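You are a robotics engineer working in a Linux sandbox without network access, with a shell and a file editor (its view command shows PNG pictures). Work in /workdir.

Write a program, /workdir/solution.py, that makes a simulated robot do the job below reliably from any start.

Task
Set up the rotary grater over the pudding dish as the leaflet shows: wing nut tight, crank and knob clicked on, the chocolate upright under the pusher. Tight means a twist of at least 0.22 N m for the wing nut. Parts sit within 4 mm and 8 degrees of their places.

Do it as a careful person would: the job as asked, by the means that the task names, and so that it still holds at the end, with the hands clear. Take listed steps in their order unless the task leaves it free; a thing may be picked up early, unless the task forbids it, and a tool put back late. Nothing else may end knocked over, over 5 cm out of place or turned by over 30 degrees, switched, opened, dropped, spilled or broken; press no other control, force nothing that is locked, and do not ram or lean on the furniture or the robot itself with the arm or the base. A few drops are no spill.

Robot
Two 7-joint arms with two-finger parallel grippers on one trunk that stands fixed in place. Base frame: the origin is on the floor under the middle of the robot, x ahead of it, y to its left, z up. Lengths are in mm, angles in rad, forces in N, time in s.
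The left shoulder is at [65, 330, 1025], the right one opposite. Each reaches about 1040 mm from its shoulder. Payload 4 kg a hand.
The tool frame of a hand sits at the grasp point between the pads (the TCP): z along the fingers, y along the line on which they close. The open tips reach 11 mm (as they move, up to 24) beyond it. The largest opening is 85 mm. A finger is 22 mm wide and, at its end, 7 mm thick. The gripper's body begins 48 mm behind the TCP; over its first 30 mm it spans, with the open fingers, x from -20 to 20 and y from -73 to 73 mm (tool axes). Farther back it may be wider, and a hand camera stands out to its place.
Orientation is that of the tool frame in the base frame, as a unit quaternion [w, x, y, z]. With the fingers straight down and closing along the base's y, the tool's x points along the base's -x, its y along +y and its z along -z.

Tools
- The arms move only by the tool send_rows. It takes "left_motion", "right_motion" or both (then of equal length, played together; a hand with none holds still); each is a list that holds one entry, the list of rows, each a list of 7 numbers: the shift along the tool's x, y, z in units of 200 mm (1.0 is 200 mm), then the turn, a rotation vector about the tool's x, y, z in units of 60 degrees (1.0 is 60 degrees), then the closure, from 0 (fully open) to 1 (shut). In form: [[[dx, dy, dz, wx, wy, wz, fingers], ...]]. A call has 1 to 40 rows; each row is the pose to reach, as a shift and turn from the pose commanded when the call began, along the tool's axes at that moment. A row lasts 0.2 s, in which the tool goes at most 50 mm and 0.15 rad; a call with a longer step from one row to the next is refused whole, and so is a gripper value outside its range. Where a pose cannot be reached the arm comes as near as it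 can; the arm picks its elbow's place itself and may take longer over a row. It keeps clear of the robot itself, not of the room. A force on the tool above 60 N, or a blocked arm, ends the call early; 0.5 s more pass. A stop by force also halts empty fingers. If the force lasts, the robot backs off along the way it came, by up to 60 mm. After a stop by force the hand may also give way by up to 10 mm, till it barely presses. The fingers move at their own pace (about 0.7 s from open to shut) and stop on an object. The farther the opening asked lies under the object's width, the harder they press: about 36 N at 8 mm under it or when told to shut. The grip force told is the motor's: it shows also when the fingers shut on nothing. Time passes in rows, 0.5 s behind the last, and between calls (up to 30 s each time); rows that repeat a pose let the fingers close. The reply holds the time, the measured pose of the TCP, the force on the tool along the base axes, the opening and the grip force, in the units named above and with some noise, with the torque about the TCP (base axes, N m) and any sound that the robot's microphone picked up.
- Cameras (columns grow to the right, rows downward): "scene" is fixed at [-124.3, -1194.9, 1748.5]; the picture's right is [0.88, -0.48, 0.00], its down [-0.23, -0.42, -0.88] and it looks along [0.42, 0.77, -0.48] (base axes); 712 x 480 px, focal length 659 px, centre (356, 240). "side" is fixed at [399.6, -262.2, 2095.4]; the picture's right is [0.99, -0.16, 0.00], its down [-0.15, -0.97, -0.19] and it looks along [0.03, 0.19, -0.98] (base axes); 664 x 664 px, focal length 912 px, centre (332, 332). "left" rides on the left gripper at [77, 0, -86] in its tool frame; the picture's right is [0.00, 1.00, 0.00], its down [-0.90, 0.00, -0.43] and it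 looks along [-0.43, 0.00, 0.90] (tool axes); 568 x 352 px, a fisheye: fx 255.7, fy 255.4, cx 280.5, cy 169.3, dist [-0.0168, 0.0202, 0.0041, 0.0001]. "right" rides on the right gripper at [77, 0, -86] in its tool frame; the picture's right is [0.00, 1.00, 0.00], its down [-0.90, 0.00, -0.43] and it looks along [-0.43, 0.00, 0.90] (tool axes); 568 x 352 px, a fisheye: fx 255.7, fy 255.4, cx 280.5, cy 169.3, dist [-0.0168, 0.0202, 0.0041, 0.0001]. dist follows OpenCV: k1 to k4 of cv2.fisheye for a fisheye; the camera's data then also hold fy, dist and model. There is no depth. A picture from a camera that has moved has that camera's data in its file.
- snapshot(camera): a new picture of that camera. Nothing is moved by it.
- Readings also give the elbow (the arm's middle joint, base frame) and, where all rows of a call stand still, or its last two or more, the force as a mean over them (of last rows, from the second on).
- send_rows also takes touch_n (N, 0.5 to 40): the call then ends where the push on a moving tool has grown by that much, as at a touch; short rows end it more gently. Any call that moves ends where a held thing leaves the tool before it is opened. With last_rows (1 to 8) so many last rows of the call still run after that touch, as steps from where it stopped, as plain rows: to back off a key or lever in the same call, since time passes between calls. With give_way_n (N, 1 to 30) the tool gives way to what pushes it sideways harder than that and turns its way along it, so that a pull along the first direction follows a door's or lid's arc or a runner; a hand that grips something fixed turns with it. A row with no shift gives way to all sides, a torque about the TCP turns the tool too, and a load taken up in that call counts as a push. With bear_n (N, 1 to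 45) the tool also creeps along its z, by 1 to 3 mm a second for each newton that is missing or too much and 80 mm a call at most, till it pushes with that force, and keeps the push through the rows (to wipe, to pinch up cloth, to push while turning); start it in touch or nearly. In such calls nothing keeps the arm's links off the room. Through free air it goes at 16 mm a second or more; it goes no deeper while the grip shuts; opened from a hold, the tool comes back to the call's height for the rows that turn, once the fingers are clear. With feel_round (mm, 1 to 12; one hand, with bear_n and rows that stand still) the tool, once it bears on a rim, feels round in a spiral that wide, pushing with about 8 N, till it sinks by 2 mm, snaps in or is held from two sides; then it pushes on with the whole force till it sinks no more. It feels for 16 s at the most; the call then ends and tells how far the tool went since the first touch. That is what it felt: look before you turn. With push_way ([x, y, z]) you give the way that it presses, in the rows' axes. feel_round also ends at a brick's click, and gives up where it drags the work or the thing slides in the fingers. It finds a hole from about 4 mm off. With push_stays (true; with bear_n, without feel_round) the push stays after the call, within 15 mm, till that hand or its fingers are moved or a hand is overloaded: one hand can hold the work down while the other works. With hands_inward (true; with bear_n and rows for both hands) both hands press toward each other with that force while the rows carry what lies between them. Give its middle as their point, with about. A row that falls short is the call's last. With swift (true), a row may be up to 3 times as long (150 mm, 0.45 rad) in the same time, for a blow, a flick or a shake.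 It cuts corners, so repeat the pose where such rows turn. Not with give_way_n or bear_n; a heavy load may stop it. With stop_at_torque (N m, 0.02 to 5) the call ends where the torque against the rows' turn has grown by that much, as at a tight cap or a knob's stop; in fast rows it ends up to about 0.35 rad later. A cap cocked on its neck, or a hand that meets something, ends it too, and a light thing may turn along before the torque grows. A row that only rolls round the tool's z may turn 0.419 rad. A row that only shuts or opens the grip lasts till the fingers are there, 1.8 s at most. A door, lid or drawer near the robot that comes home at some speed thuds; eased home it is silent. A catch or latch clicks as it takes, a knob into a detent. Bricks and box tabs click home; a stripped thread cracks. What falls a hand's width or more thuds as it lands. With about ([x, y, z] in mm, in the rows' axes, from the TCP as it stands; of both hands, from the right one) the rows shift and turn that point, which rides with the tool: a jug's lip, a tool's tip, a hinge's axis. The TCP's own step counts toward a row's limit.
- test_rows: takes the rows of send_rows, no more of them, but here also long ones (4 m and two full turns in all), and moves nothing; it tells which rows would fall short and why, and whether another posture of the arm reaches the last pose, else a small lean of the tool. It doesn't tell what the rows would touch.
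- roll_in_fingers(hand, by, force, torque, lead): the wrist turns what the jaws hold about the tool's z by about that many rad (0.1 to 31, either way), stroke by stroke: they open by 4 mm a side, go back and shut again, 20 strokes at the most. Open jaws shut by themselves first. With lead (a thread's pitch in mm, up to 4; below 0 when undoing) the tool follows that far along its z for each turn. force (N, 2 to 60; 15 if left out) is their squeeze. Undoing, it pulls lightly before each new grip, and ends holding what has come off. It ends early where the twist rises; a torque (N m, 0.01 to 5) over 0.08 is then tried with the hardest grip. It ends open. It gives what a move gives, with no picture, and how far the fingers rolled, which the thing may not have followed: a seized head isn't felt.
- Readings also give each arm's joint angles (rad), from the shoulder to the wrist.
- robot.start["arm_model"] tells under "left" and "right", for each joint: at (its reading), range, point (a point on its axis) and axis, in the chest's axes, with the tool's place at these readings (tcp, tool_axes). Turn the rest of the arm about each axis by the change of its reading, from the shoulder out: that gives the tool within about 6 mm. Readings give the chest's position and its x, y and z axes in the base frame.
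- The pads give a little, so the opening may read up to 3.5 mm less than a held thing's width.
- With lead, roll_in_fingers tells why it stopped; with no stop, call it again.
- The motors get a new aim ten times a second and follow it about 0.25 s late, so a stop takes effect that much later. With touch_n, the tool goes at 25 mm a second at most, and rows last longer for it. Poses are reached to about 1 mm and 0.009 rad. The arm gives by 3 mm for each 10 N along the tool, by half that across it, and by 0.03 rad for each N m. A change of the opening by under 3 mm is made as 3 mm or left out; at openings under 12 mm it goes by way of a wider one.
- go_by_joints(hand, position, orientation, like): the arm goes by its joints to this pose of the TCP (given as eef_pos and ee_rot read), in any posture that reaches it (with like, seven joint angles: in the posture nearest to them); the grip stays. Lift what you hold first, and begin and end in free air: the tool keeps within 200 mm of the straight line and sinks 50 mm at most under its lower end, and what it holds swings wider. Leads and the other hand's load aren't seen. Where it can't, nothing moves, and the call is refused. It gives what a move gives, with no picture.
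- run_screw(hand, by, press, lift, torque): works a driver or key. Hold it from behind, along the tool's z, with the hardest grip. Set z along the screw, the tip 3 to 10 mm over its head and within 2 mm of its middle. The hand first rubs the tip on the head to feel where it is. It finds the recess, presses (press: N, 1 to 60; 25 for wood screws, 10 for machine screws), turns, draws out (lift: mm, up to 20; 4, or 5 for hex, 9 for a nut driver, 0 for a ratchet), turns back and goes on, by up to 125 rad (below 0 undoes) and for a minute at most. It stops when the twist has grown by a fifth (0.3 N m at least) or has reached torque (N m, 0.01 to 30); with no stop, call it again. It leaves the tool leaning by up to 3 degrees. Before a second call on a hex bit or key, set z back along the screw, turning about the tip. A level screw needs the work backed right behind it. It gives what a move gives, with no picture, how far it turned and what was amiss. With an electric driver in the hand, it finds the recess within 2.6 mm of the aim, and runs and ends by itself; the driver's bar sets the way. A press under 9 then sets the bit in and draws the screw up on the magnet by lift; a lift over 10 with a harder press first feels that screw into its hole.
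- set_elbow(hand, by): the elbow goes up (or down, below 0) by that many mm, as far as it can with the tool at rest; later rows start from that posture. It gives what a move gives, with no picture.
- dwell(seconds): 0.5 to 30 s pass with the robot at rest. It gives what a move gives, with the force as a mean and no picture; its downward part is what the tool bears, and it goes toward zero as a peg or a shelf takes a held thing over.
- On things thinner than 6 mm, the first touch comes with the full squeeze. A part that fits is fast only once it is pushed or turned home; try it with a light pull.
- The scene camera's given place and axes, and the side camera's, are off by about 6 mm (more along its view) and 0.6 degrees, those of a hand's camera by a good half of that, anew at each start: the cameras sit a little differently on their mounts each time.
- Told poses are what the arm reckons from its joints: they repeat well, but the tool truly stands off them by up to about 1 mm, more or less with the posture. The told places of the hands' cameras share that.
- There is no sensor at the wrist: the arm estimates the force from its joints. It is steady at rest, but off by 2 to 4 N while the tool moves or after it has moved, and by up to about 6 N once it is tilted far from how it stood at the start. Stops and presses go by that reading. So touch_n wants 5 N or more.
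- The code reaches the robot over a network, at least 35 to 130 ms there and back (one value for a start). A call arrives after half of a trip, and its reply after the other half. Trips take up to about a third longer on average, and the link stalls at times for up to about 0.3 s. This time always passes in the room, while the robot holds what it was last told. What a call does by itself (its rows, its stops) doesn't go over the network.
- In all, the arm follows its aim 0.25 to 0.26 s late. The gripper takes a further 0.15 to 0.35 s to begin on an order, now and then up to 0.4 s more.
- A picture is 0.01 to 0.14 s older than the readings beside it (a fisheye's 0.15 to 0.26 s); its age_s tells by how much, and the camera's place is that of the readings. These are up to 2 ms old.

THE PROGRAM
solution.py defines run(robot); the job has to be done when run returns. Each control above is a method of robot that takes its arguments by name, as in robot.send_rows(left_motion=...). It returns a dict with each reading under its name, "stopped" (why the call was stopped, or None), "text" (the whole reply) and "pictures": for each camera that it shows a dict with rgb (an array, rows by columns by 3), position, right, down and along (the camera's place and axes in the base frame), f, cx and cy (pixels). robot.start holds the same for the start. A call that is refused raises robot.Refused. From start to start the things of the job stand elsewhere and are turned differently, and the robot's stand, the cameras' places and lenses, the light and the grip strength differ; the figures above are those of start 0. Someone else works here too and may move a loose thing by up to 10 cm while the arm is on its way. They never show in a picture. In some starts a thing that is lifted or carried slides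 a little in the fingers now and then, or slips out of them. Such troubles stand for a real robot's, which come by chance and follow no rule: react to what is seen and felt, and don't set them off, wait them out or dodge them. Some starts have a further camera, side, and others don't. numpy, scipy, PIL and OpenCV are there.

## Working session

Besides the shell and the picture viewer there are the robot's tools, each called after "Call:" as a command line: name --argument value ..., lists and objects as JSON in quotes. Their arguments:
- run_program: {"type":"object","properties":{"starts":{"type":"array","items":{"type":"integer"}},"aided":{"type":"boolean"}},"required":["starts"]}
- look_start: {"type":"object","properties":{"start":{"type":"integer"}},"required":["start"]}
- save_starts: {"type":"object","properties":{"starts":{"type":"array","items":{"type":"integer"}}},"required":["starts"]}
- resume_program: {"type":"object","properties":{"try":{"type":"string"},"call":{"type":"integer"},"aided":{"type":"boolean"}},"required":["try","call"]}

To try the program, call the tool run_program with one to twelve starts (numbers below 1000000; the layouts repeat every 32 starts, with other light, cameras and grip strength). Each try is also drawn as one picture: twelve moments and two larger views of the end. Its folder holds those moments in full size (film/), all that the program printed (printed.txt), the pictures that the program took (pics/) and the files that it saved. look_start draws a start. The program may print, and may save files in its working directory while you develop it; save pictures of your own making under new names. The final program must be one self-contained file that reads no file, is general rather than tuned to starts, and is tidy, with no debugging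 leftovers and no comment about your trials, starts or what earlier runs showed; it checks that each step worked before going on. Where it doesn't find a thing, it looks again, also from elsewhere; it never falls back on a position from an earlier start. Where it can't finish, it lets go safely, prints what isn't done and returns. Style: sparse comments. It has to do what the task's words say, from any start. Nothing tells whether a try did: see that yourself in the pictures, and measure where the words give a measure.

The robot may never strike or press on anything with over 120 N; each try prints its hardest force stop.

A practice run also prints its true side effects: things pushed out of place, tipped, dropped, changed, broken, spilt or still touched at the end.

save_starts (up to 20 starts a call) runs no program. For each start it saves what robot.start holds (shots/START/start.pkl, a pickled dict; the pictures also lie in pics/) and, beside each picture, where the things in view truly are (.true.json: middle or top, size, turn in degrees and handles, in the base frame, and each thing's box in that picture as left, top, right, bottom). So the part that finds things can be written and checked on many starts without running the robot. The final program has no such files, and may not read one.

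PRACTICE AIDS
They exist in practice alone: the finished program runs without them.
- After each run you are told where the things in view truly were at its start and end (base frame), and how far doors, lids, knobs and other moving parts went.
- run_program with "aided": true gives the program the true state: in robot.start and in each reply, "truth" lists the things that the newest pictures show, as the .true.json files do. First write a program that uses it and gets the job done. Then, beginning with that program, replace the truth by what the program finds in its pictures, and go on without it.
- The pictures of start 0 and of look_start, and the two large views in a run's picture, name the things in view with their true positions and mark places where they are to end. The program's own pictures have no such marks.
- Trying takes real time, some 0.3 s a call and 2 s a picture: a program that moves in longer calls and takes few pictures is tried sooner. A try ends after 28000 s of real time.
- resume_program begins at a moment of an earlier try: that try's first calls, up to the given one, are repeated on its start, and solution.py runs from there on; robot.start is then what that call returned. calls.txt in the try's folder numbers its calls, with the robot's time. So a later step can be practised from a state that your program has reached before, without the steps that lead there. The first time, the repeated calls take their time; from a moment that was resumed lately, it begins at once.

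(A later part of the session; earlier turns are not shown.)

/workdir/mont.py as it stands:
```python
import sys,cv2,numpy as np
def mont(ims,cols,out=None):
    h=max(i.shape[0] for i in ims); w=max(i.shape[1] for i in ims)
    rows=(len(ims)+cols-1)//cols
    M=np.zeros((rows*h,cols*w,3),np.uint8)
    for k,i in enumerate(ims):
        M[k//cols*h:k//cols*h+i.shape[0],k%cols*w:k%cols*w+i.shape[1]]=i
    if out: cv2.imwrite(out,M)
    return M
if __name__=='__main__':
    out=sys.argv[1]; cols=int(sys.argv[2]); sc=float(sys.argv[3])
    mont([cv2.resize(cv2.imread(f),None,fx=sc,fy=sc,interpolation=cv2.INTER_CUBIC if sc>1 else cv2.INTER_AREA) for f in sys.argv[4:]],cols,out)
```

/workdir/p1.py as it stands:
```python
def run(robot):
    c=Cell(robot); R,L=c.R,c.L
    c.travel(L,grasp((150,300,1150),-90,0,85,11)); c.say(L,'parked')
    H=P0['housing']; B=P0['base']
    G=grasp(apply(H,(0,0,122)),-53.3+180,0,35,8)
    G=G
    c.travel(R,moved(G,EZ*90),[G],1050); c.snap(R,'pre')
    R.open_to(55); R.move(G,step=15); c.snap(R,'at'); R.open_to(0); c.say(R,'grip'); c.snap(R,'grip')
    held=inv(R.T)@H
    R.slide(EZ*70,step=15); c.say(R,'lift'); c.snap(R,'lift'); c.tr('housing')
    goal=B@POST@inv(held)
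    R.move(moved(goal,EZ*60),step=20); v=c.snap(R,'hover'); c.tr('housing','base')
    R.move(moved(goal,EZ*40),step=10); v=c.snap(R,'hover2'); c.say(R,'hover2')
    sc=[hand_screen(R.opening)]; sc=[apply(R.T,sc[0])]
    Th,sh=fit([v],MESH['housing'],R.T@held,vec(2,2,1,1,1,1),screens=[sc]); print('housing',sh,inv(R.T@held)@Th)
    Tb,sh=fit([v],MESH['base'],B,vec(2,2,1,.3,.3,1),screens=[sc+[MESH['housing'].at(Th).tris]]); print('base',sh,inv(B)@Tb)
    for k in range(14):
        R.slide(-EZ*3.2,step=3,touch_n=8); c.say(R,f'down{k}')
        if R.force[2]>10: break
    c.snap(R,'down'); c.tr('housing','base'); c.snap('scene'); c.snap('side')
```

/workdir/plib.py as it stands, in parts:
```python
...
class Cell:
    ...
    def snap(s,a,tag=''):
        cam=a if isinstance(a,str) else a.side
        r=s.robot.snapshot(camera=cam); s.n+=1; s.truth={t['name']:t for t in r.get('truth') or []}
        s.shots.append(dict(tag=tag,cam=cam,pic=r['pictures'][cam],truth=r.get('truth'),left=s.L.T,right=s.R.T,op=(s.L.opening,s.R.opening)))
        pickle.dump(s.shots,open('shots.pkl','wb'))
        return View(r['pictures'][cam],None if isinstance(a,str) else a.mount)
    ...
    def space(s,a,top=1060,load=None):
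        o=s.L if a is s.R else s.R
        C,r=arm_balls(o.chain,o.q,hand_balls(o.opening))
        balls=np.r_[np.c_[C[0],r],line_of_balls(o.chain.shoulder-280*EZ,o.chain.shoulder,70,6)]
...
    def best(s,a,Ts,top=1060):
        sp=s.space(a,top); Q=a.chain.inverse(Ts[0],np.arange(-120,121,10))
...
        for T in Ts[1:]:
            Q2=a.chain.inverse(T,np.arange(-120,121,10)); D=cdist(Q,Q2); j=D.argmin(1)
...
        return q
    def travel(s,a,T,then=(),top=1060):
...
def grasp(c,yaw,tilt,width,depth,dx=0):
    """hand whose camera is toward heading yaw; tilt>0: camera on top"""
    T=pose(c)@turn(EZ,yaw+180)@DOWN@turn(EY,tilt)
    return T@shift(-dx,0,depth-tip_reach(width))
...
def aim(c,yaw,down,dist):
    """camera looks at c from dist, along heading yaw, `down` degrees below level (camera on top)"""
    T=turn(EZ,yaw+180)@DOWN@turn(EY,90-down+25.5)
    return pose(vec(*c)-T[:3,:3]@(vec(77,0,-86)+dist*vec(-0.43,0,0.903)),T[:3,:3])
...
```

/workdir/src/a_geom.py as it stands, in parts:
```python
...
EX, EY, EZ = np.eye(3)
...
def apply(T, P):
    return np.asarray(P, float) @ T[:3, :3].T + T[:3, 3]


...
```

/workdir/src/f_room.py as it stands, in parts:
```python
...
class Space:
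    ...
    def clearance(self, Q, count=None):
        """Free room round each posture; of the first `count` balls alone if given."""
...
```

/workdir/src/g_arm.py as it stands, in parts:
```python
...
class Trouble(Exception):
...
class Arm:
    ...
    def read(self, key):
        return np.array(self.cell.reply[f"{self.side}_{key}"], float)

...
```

```bash
cd /workdir && cat plib.py p7.py dev.py mkp.sh
```

```text
# ---- physics-test helpers (dev only)
import pickle
np.set_printoptions(precision=2,suppress=True,linewidth=200)
DOWN=turn(EY,180)
class Cell:
    def __init__(s,robot,model=None):
        s.robot=robot; s.reply=dict(robot.start); s.shots=[]; s.n=0
        if 'arm_model' not in s.reply: s.reply['arm_model']=pickle.load(open('/workdir/shots/0/start.pkl','rb'))['arm_model']
        s.L,s.R=Arm(s,'left'),Arm(s,'right'); s.room=kitchen((396,-312)); s.at=dict(P0)
        s.R.mount=nudge(vec(1.52,-1.6,-0.31,-0.04,0.1,-0.77))
        for a in (s.L,s.R):
            if a.read('grip_force')>5: a.closure=1.
    def call(s,name,**kw):
        s.reply=getattr(s.robot,name)(**kw); s.n+=1
        ex=s.extra()
        if s.reply['stopped'] or ex: print('  !',s.n,name,s.reply['stopped'],ex)
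        return s.reply
    def extra(s): return [l for l in s.reply['text'].split('\n') if l.strip() and not l.startswith(('left_','right_','chest','clock','truth','left joints','right joints','stops so far'))]
    def say(s,a,tag=''):
        print(s.n,tag,'t',s.reply['clock'],a.side,a.T[:3,3],'z',a.T[:3,2],'F',a.force,'M',a.moment,'op',a.opening,a.read('grip_force'))
    def snap(s,a,tag=''):
        cam=a if isinstance(a,str) else a.side
        r=s.robot.snapshot(camera=cam); s.n+=1; s.truth={t['name']:t for t in r.get('truth') or []}
        s.shots.append(dict(tag=tag,cam=cam,pic=r['pictures'][cam],truth=r.get('truth'),left=s.L.T,right=s.R.T,op=(s.L.opening,s.R.opening)))
        pickle.dump(s.shots,open('shots.pkl','wb'))
        return View(r['pictures'][cam],None if isinstance(a,str) else a.mount)
    def tr(s,*names):
        for k,t in s.truth.items():
            if any(k.endswith(n) for n in names): print('    truth',k,t['centre'],t.get('yaw'),t.get('tilt'),{q:w for q,w in t.items() if q not in('name','centre','yaw','tilt','size','box','foot_top_z')})
    def space(s,a,top=1060,load=None):
        o=s.L if a is s.R else s.R
        C,r=arm_balls(o.chain,o.q,hand_balls(o.opening))
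        balls=np.r_[np.c_[C[0],r],line_of_balls(o.chain.shoulder-280*EZ,o.chain.shoulder,70,6)]
        return Space(a.chain,hand_balls(a.opening,apply(a.held,CLOUD[a.holds]) if a.holds else None),s.room,balls,np.concatenate([apply(T,CLOUD[n]) for n,T in s.at.items() if n not in (s.L.holds,s.R.holds)]))
    def best(s,a,Ts,top=1060):
        sp=s.space(a,top); Q=a.chain.inverse(Ts[0],np.arange(-120,121,10))
        sc=np.minimum(a.chain.slack(Q),0.5)*100+np.minimum(sp.clearance(Q,14),50)-5*np.linalg.norm(Q-a.q,axis=1)-1000*(a.chain.slack(Q)<0.03)
        for T in Ts[1:]:
            Q2=a.chain.inverse(T,np.arange(-120,121,10)); D=cdist(Q,Q2); j=D.argmin(1)
            sc+=np.minimum(a.chain.slack(Q2[j]),0.5)*100+np.minimum(sp.clearance(Q2[j],14),50)-30*D.min(1)
        q=Q[sc.argmax()]; print('   posture',q,'slack',a.chain.slack(q).round(2),'clear',sp.clearance(q))
        return q
    def travel(s,a,T,then=(),top=1060):
        q=s.best(a,[T,*then],top); path=s.space(a,top).route(a.q,q)
        print('   route',len(path or ()),s.space(a).clearance(a.q))
        if path is None: raise Trouble('no route')
        for p0,p1 in zip(path,path[1:]):
            n=int(np.abs((p1-p0)[:6]).max()/0.8)+1
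            for k in range(1,n+1):
                a.hop(p0+(p1-p0)*k/n, T if p1 is path[-1] and k==n else None)
        a.move(T)
def grasp(c,yaw,tilt,width,depth,dx=0):
    """hand whose camera is toward heading yaw; tilt>0: camera on top"""
    T=pose(c)@turn(EZ,yaw+180)@DOWN@turn(EY,tilt)
    return T@shift(-dx,0,depth-tip_reach(width))
P0=dict(base=pose((498.4,-32.4,900))@turn(EZ,-89.8),housing=pose((443.7,141.1,900))@turn(EZ,-53.3),hopper=pose((488,-253.7,900))@turn(EZ,-101.7),chocolate=pose((402.5,-68.2,900))@turn(EZ,-31),
 washer=pose((652,-74.3,900)),pusher=pose((517.1,-161.2,900))@turn(EZ,-102.8),crank=pose((592,-92,900))@turn(EZ,-72),nut=pose((418.3,-202.4,900))@turn(EZ,-115.7),dish=pose((563.3,151.2,900)),
 knob=pose((578.8,-226.1,911.5))@turn(EZ,43)@turn(EY,86)@shift(z=-17.5),drum=pose((612,45,929))@turn(EZ,-79)@turn(EY,90)@shift(z=-48))
def aim(c,yaw,down,dist):
    """camera looks at c from dist, along heading yaw, `down` degrees below level (camera on top)"""
    T=turn(EZ,yaw+180)@DOWN@turn(EY,90-down+25.5)
    return pose(vec(*c)-T[:3,:3]@(vec(77,0,-86)+dist*vec(-0.43,0,0.903)),T[:3,:3])
def aimu(c,yaw,down,dist):
    """same, camera underneath"""
    T=turn(EZ,yaw)@DOWN@turn(EY,-(90-down)+25.5)
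    return pose(vec(*c)-T[:3,:3]@(vec(77,0,-86)+dist*vec(-0.43,0,0.903)),T[:3,:3])
def run(robot):
    c=Cell(robot); R,L=c.R,c.L
    B=P0['base']; H=B@POST; c.at.update(housing=H,washer=B@STUD@shift(z=6.6),nut=B@STUD@shift(z=14.6)@turn(EZ,240),drum=H@AXLE@shift(z=-46.5))
    way=H[:3,0]
    L.slide(-way*1.5); L.open_to(72); L.slide(EZ*90); c.snap(L,'after'); c.tr('drum')
    c.travel(L,grasp((380,100,1200),-90,30,85,11))
    K=P0['crank']
    G=grasp(apply(K,(0,0,1.5)),-72,20,25,-2,-5)@turn(EZ,180)
    c.travel(R,moved(G,EZ*90),[G]); R.open_to(45); c.snap(R,'cpre'); R.move(moved(G,EZ*15)); R.move(G,step=5); c.say(R,'at'); c.snap(R,'cat'); R.open_to(0); c.say(R,'grip'); c.snap(R,'cgrip')
    held=inv(R.T)@K; R.holds,R.held='crank',held
    R.slide(EZ*150,step=15); c.say(R,'lift'); c.snap(R,'clift'); c.tr('crank')
    seat=H@AXLE@shift(z=34)
    goal=seat@inv(held)
    c.travel(R,moved(goal,way*60+EZ*100),[goal]); c.tr('crank')
    c.travel(L,aim(apply(seat,(0,0,60))+EZ*90,-80,35,200)); c.snap(L,'socket')
    c.travel(L,grasp((380,100,1200),-90,30,85,11))
    R.move(moved(goal,way*40)); c.snap(R,'chover'); c.tr('crank','drum'); print('want',apply(seat,(23.5,0,55)))
    R.move(moved(goal,way*20)); R.move(moved(goal,way*20),rest=2); c.snap(R,'chover2'); c.tr('crank','drum'); print('want',apply(seat,(23.5,0,35)))
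    for k in range(7):
        R.slide(-way*2.5,step=4); c.say(R,f'in{k} {(R.T[:3,3]-goal[:3,3])@way:.1f}'); c.snap(R,'cin'); c.tr('crank','drum')
        if R.force@way>8: break
import glob,pickle,json,sys
for f in sorted(glob.glob('/workdir/src/[a-z]_*.py')): exec(compile(open(f).read(),f,'exec'))
from mont import mont
np.set_printoptions(precision=2,suppress=True,linewidth=160)
def step6(d): return pose(d[:3],rot(np.asarray(d[3:])/57.3))
def overlay(v,items,c=None,w=120,out=360,gam=0.7,screens=()):
    if c is None: c=v.project(apply(items[0][1],(items[0][0].tris.reshape(-1,3).min(0)+items[0][0].tris.reshape(-1,3).max(0))/2))
    sc=out/w
    M=np.array([[sc,0,out/2-sc*c[0]],[0,sc,out/2-sc*c[1]]])
    im=cv2.warpAffine(np.ascontiguousarray(v.pic['rgb'][...,::-1]),M,(out,out),flags=cv2.INTER_CUBIC)
    im=(255*(im/255.)**gam).astype(np.uint8)
    for m,T in items:
        idx,s,n,o=v.edge_points(m,T,screens,step=max(1,5/sc))
        P=m.edges[idx,0]+s*(m.edges[idx,1]-m.edges[idx,0])
        for q,oo in zip(v.project(apply(T,P))*sc+M[:,2],o):
            cv2.circle(im,(int(q[0]*16),int(q[1]*16)),10,(0,255,0) if oo else (255,255,0),-1,cv2.LINE_AA,4)
    return im
def shapefit(views,build,p0,fixed=(),iters=(6,4,3,2,2,1.5,1.5),mount=None,prior=3.,quiet=False,screens=()):
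    """build(p)->(mesh,T); p dict; keys m0..m5 = mount of all views"""
    p=dict(p0); keys=[k for k in p if k not in fixed]
    def setm(p):
        if 'm0' in p:
            for v in views: v.mount=step6([p[f'm{i}'] for i in range(6)])
    for reach in iters:
        setm(p); m,T=build(p); obs=[]
        for v in views:
            idx,s,n,o=v.edge_points(m,T,screens)
            if len(idx)==0: continue
            P=m.edges[idx,0]+s*(m.edges[idx,1]-m.edges[idx,0]); uv=v.project(apply(T,P))
            d,st=v.find_edges(uv,n,reach); obs.append((v,idx,s,n,uv+d[:,None]*n,st/(st+5)))
        def res(p):
            setm(p); m,T=build(p)
            return np.concatenate([((v.project(apply(T,m.edges[idx,0]+s*(m.edges[idx,1]-m.edges[idx,0])))-q)*n).sum(1) for v,idx,s,n,q,w in obs])
        w0=np.concatenate([o[-1] for o in obs]); r=res(p)
        J=np.stack([(res({**p,k:p[k]+0.01})-r)/0.01 for k in keys],1); dx=np.zeros(len(keys))
        off=np.array([p[k]-p0[k] for k in keys])
        for _ in range(6):
            e=r+J@dx; w=w0/(1+(e/(0.25*reach))**2)**2
            H=J.T@(J*w[:,None])+np.eye(len(keys))*10/prior**2
            dx=-np.linalg.solve(H,J.T@(w*r)+off*10/prior**2)
        for k,d in zip(keys,dx): p[k]+=d
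    setm(p)
    if not quiet: print('n',len(r),'med',np.median(abs(e)).round(2),{k:round(float(v),2) for k,v in p.items()})
    return p
def load(run,pref=''):
    return [(s,View(s['pic'])) for s in pickle.load(open(glob.glob(f'/workdir/runs/{run:03d}_*/shots.pkl')[0],'rb')) if s['tag'].startswith(pref)]
def start(s): return pickle.load(open(f'/workdir/shots/{s}/start.pkl','rb'))
def truth(s):
    T={}
    for f in glob.glob(f'/workdir/shots/{s}/pics/*.true.json'):
        for t in json.load(open(f))['things']: T[t['name']]=t
    return T
def stand(s):
    T=truth(s)
    for n,c in (('small burner cap',(569,-452)),('fridge door',(311,531)),('oven mode dial',(335,-429)),('front left knob',(443,-524))):
        if n in T: return np.array(T[n]['centre'][:2])-c
    return {2:vec(50,50),25:vec(50,100)}[s]
def rectify(v,x0,x1,y0,y1,z=900,res=1.):
    X,Y=np.meshgrid(np.arange(x1,x0,-res),np.arange(y1,y0,-res),indexing='ij')
    P=np.stack([X,Y,0*X+z],-1); uv=v.project(P); ok=v.shows(uv,1)&(apply(inv(v.T),P)[...,2]>0)
    return (v.sample(v.rgb,uv)*ok[...,None])[...,::-1].astype(np.uint8).copy()
def wire(v,lines,sc=1.5):
    im=cv2.resize(np.ascontiguousarray(v.pic['rgb'][...,::-1]),None,fx=sc,fy=sc,interpolation=cv2.INTER_CUBIC); im=(255*(im/255.)**0.75).astype(np.uint8)
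    for a,b in lines:
        P=np.linspace(a,b,40); ok=apply(inv(v.T),P)[:,2]>10
        if ok.sum()>1: cv2.polylines(im,[((v.project(P[ok])+0.5)*sc).astype(np.int32)],False,(0,255,0),1)
    return im
def boxlines(lo,hi):
    import itertools
    C=[np.array(c,float) for c in itertools.product(*zip(lo,hi))]
    return [(a,b) for i,a in enumerate(C) for b in C[i+1:] if (a!=b).sum()==1]
#!/bin/sh
cat src/[a-g]_*.py plib.py $1 > solution.py
```

```bash
cd /workdir && python - <<'E'
s=open('plib.py').read()
s=s.replace("""        q=s.best(a,[T,*then],top); path=""","""        q=s.best(a,[T,*then],top)
        if s.space(a).clearance(q)[0]<-3: raise Trouble('goal not free')
        path=""")
open('plib.py','w').write(s)
s=open('p7.py').read()
s=s.replace("grasp((380,100,1200),-90,30,85,11)","grasp((150,300,1150),-90,0,85,11)")
s=s.replace("""    c.travel(L,aim(apply(seat,(0,0,60))+EZ*90,-80,35,200)); c.snap(L,'socket')
    c.travel(L,grasp((150,300,1150),-90,0,85,11))
""","""    c.snap('scene','socket')
""")
open('p7.py','w').write(s)
E
cat p7.py; ./mkp.sh p7.py; tail -5 runs/018_start0/calls.txt; cat runs/019*/printed.txt | head -40
```

```text
def run(robot):
    c=Cell(robot); R,L=c.R,c.L
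    B=P0['base']; H=B@POST; c.at.update(housing=H,washer=B@STUD@shift(z=6.6),nut=B@STUD@shift(z=14.6)@turn(EZ,240),drum=H@AXLE@shift(z=-46.5))
    way=H[:3,0]
    L.slide(-way*1.5); L.open_to(72); L.slide(EZ*90); c.snap(L,'after'); c.tr('drum')
    c.travel(L,grasp((150,300,1150),-90,0,85,11))
    K=P0['crank']
    G=grasp(apply(K,(0,0,1.5)),-72,20,25,-2,-5)@turn(EZ,180)
    c.travel(R,moved(G,EZ*90),[G]); R.open_to(45); c.snap(R,'cpre'); R.move(moved(G,EZ*15)); R.move(G,step=5); c.say(R,'at'); c.snap(R,'cat'); R.open_to(0); c.say(R,'grip'); c.snap(R,'cgrip')
    held=inv(R.T)@K; R.holds,R.held='crank',held
    R.slide(EZ*150,step=15); c.say(R,'lift'); c.snap(R,'clift'); c.tr('crank')
    seat=H@AXLE@shift(z=34)
    goal=seat@inv(held)
    c.travel(R,moved(goal,way*60+EZ*100),[goal]); c.tr('crank')
    c.snap('scene','socket')
    R.move(moved(goal,way*40)); c.snap(R,'chover'); c.tr('crank','drum'); print('want',apply(seat,(23.5,0,55)))
    R.move(moved(goal,way*20)); R.move(moved(goal,way*20),rest=2); c.snap(R,'chover2'); c.tr('crank','drum'); print('want',apply(seat,(23.5,0,35)))
    for k in range(7):
        R.slide(-way*2.5,step=4); c.say(R,f'in{k} {(R.T[:3,3]-goal[:3,3])@way:.1f}'); c.snap(R,'cin'); c.tr('crank','drum')
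        if R.force@way>8: break
411 586.8 s send_rows
412 588.0 s send_rows
413 589.1 s send_rows
414 589.2 s snapshot
415 589.4 s snapshot
    truth grater drum [515.0, -63.0, 1007.0] -43.0 90 {}
   posture [ 0.23  0.04 -0.    1.46 -0.51  1.52  1.34] slack 0.52 clear [-89.56]
   route 2 [47.61]
  ! 5 go_by_joints stopped (left hand): the arm was blocked (forearm on something outside); the commanded pose is now the measured one ['the left forearm leant on something, up to 18 N', 'stopped (left hand): the arm was blocked (forearm on something outside); the commanded pose is now the measured one']
  ! 6 go_by_joints stopped (left hand): the arm was blocked (forearm on something outside); the commanded pose is now the measured one ['the left forearm leant on something, up to 57 N', 'hardest press of base, trunk or arm so far: 57 N', 'stopped (left hand): the arm was blocked (forearm on something outside); the commanded pose is now the measured one']
  ! 7 send_rows stopped in row 2 (left hand): the arm was blocked (forearm on something outside); the commanded pose is now the measured one ['the left forearm leant on something, up to 36 N', 'hardest press of base, trunk or arm so far: 57 N', 'stopped in row 2 (left hand): the arm was blocked (forearm on something outside); the commanded pose is now the measured one']
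   posture [ 0.6   0.76 -0.    0.87  0.33  1.61  1.28] slack 0.44 clear [-38.21]
   route 2 [50.]
  ! 8 go_by_joints None ['the left forearm leant on something, up to 12 N', 'hardest press of base, trunk or arm so far: 57 N']
  ! 9 go_by_joints None ['the left forearm leant on something, up to 12 N', 'hardest press of base, trunk or arm so far: 57 N']
Traceback (most recent call last):
  File "solution.py", line 750, in run
    c.travel(R,moved(G,EZ*90),[G]); R.open_to(45); c.snap(R,'cpre'); R.move(moved(G,EZ*15)); R.move(G,step=5); c.say(R,'at'); c.snap(R,'cat'); R.open_to(0); c.say(R,'grip'); c.snap(R,'cgrip')
    ~~~~~~~~^^^^^^^^^^^^^^^^^^^^^^
  File "solution.py", line 725, in travel
    a.hop(p0+(p1-p0)*k/n, T if p1 is path[-1] and k==n else None)
    ~~~~~^^^^^^^^^^^^^^^^^^^^^^^^^^^^^^^^^^^^^^^^^^^^^^^^^^^^^^^^
  File "solution.py", line 671, in hop
    return self.cell.call("go_by_joints", hand=self.side, position=T[:3, 3].tolist(), orientation=quaternion(T), like=q.tolist())
           ~~~~~~~~~~~~~~^^^^^^^^^^^^^^^^^^^^^^^^^^^^^^^^^^^^^^^^^^^^^^^^^^^^^^^^^^^^^^^^^^^^^^^^^^^^^^^^^^^^^^^^^^^^^^^^^^^^^^^^
  File "solution.py", line 689, in call
    s.reply=getattr(s.robot,name)(**kw); s.n+=1
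            ~~~~~~~~~~~~~~~~~~~~~^^^^^^
Refused: it found no way there; nothing moved
```

View /workdir/start0/pics/000_side.png

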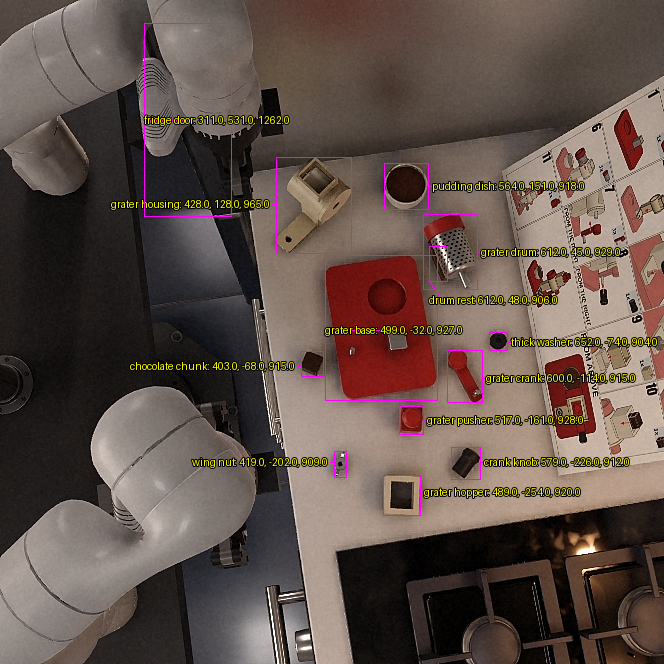

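Call:
resume_program --try "018_start0" --call 413 --aided true

```text
start 0: the program crashed; ended at 623 s after 24 calls; force stops 1, the hardest at 60 N; side effects: gr crank is still touched; picture: runs/020_start0/film.png
truly, at the start (base frame, mm): grater base middle [499.0, -32.0, 927.0], turned -90.0 degrees; grater housing middle [428.0, 128.0, 965.0], turned -53.0 degrees; thick washer middle [652.0, -74.0, 904.0], turned -180.0 degrees; pudding dish middle [564.0, 151.0, 918.0], turned -103.0 degrees; grater drum middle [612.0, 45.0, 929.0], turned -87.0 degrees; grater hopper middle [489.0, -254.0, 920.0], turned -102.0 degrees; chocolate chunk middle [403.0, -68.0, 915.0], turned -31.0 degrees; grater pusher middle [517.0, -161.0, 928.0], turned -103.0 degrees; wing nut middle [419.0, -202.0, 909.0], turned -116.0 degrees; grater crank middle [600.0, -114.0, 915.0], turned -72.0 degrees; crank knob middle [579.0, -226.0, 912.0], turned -137.0 degrees; drum rest middle [612.0, 48.0, 906.0], turned -79.0 degrees; fridge door middle [311.0, 531.0, 1262.0], turned to 0.0 degrees (shut 0.0, open 112.0)
truly, at the end (base frame, mm): grater base middle [483.0, -35.0, 927.0], turned -99.0 degrees; grater housing middle [472.0, -66.0, 983.0], turned -99.0 degrees; thick washer middle [436.0, -59.0, 929.0], turned 136.0 degrees; pudding dish middle [564.0, 151.0, 918.0], turned -103.0 degrees; grater drum middle [494.0, -68.0, 1007.0], turned -97.0 degrees; grater hopper middle [489.0, -254.0, 920.0], turned -102.0 degrees; chocolate chunk middle [401.0, -67.0, 915.0], turned -29.0 degrees; grater pusher middle [517.0, -161.0, 928.0], turned -103.0 degrees; wing nut middle [437.0, -58.0, 942.0], turned 143.0 degrees; grater crank middle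 [514.0, -130.0, 1292.0], turned -64.0 degrees; crank knob middle [579.0, -226.0, 912.0], turned -137.0 degrees; fridge door middle [311.0, 531.0, 1262.0], turned to 0.0 degrees (shut 0.0, open 112.0); grater leaflet middle [795.0, -52.0, 1033.0], turned -91.0 degrees
truly, parts that move: fridge door turns from 0 (shut) to 112 (open) degrees: 0 at the start, 0 to 0 on the way, 0 at the end; top left drawer unit drawer slides from 0 (shut) to 470 (open) mm: 0 at the start, 0 to 0 on the way, 0 at the end; front left knob turns from 0 (shut) to 160 (open) degrees: 0 at the start, 0 to 0 on the way, 0 at the end; back left knob turns from 0 (shut) to 160 (open) degrees: 0 at the start, 0 to 0 on the way, 0 at the end; second left drawer unit drawer slides from 0 (shut) to 470 (open) mm: 0 at the start, 0 to 0 on the way, 0 at the end
    truth grater drum [515.0, -63.0, 1007.0] -43.0 90 {}
   posture [ 0.54 -0.53  0.07  1.87  0.04  1.8   1.1 ] slack 0.24 clear [49.6]
   route 5 [48.63]
   posture [-2.33 -0.82 -2.48  0.86 -0.12  1.58  1.56] slack 0.46 clear [0.8]
   route 2 [50.]
  ! 16 send_rows stopped in row 5 (right hand): the force on the tool passed its limit at 60 N (the readings are from after the stop); the commanded pose is now the measured one ['stopped in row 5 (right hand): the force on the tool passed its limit at 60 N (the readings are from after the stop); the commanded pose is now the measured one']
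17 at t 615.2 right [597.7 -93.2 930.9] z [ 0.09 -0.32 -0.94] F [11.3 -1.1  3.3] M [-0.13  0.81  0.08] op 44.9 0.0
19 grip t 617.1 right [592.2 -89.5 927.8] z [ 0.12 -0.33 -0.94] F [-2.6  1.9  2.2] M [-0.18 -0.26  0.31] op 24.8 36.5
21 lift t 620.2 right [ 592.4  -89.2 1077.7] z [ 0.12 -0.33 -0.94] F [-3.3 -0.1 -0.7] M [-0.02 -0.45  0.12] op 24.8 35.9
    truth grater crank [601.0, -113.0, 1066.0] -72.0 1 {}
   posture [-0.99  0.97 -1.38  1.59 -0.29  1.04  1.57] slack 0.94 clear [50.]
   route 2 [35.63]
Traceback (most recent call last):
  File "solution.py", line 757, in run
    c.travel(R,moved(goal,way*60+EZ*100),[goal]); c.tr('crank')
    ~~~~~~~~^^^^^^^^^^^^^^^^^^^^^^^^^^^^^^^^^^^^
  File "solution.py", line 727, in travel
    a.hop(p0+(p1-p0)*k/n, T if p1 is path[-1] and k==n else None)
    ~~~~~^^^^^^^^^^^^^^^^^^^^^^^^^^^^^^^^^^^^^^^^^^^^^^^^^^^^^^^^
  File "solution.py", line 671, in hop
    return self.cell.call("go_by_joints", hand=self.side, position=T[:3, 3].tolist(), orientation=quaternion(T), like=q.tolist())
           ~~~~~~~~~~~~~~^^^^^^^^^^^^^^^^^^^^^^^^^^^^^^^^^^^^^^^^^^^^^^^^^^^^^^^^^^^^^^^^^^^^^^^^^^^^^^^^^^^^^^^^^^^^^^^^^^^^^^^^
  File "solution.py", line 689, in call
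    s.reply=getattr(s.robot,name)(**kw); s.n+=1
            ~~~~~~~~~~~~~~~~~~~~~^^^^^^
Refused: it found no way there; nothing moved
```

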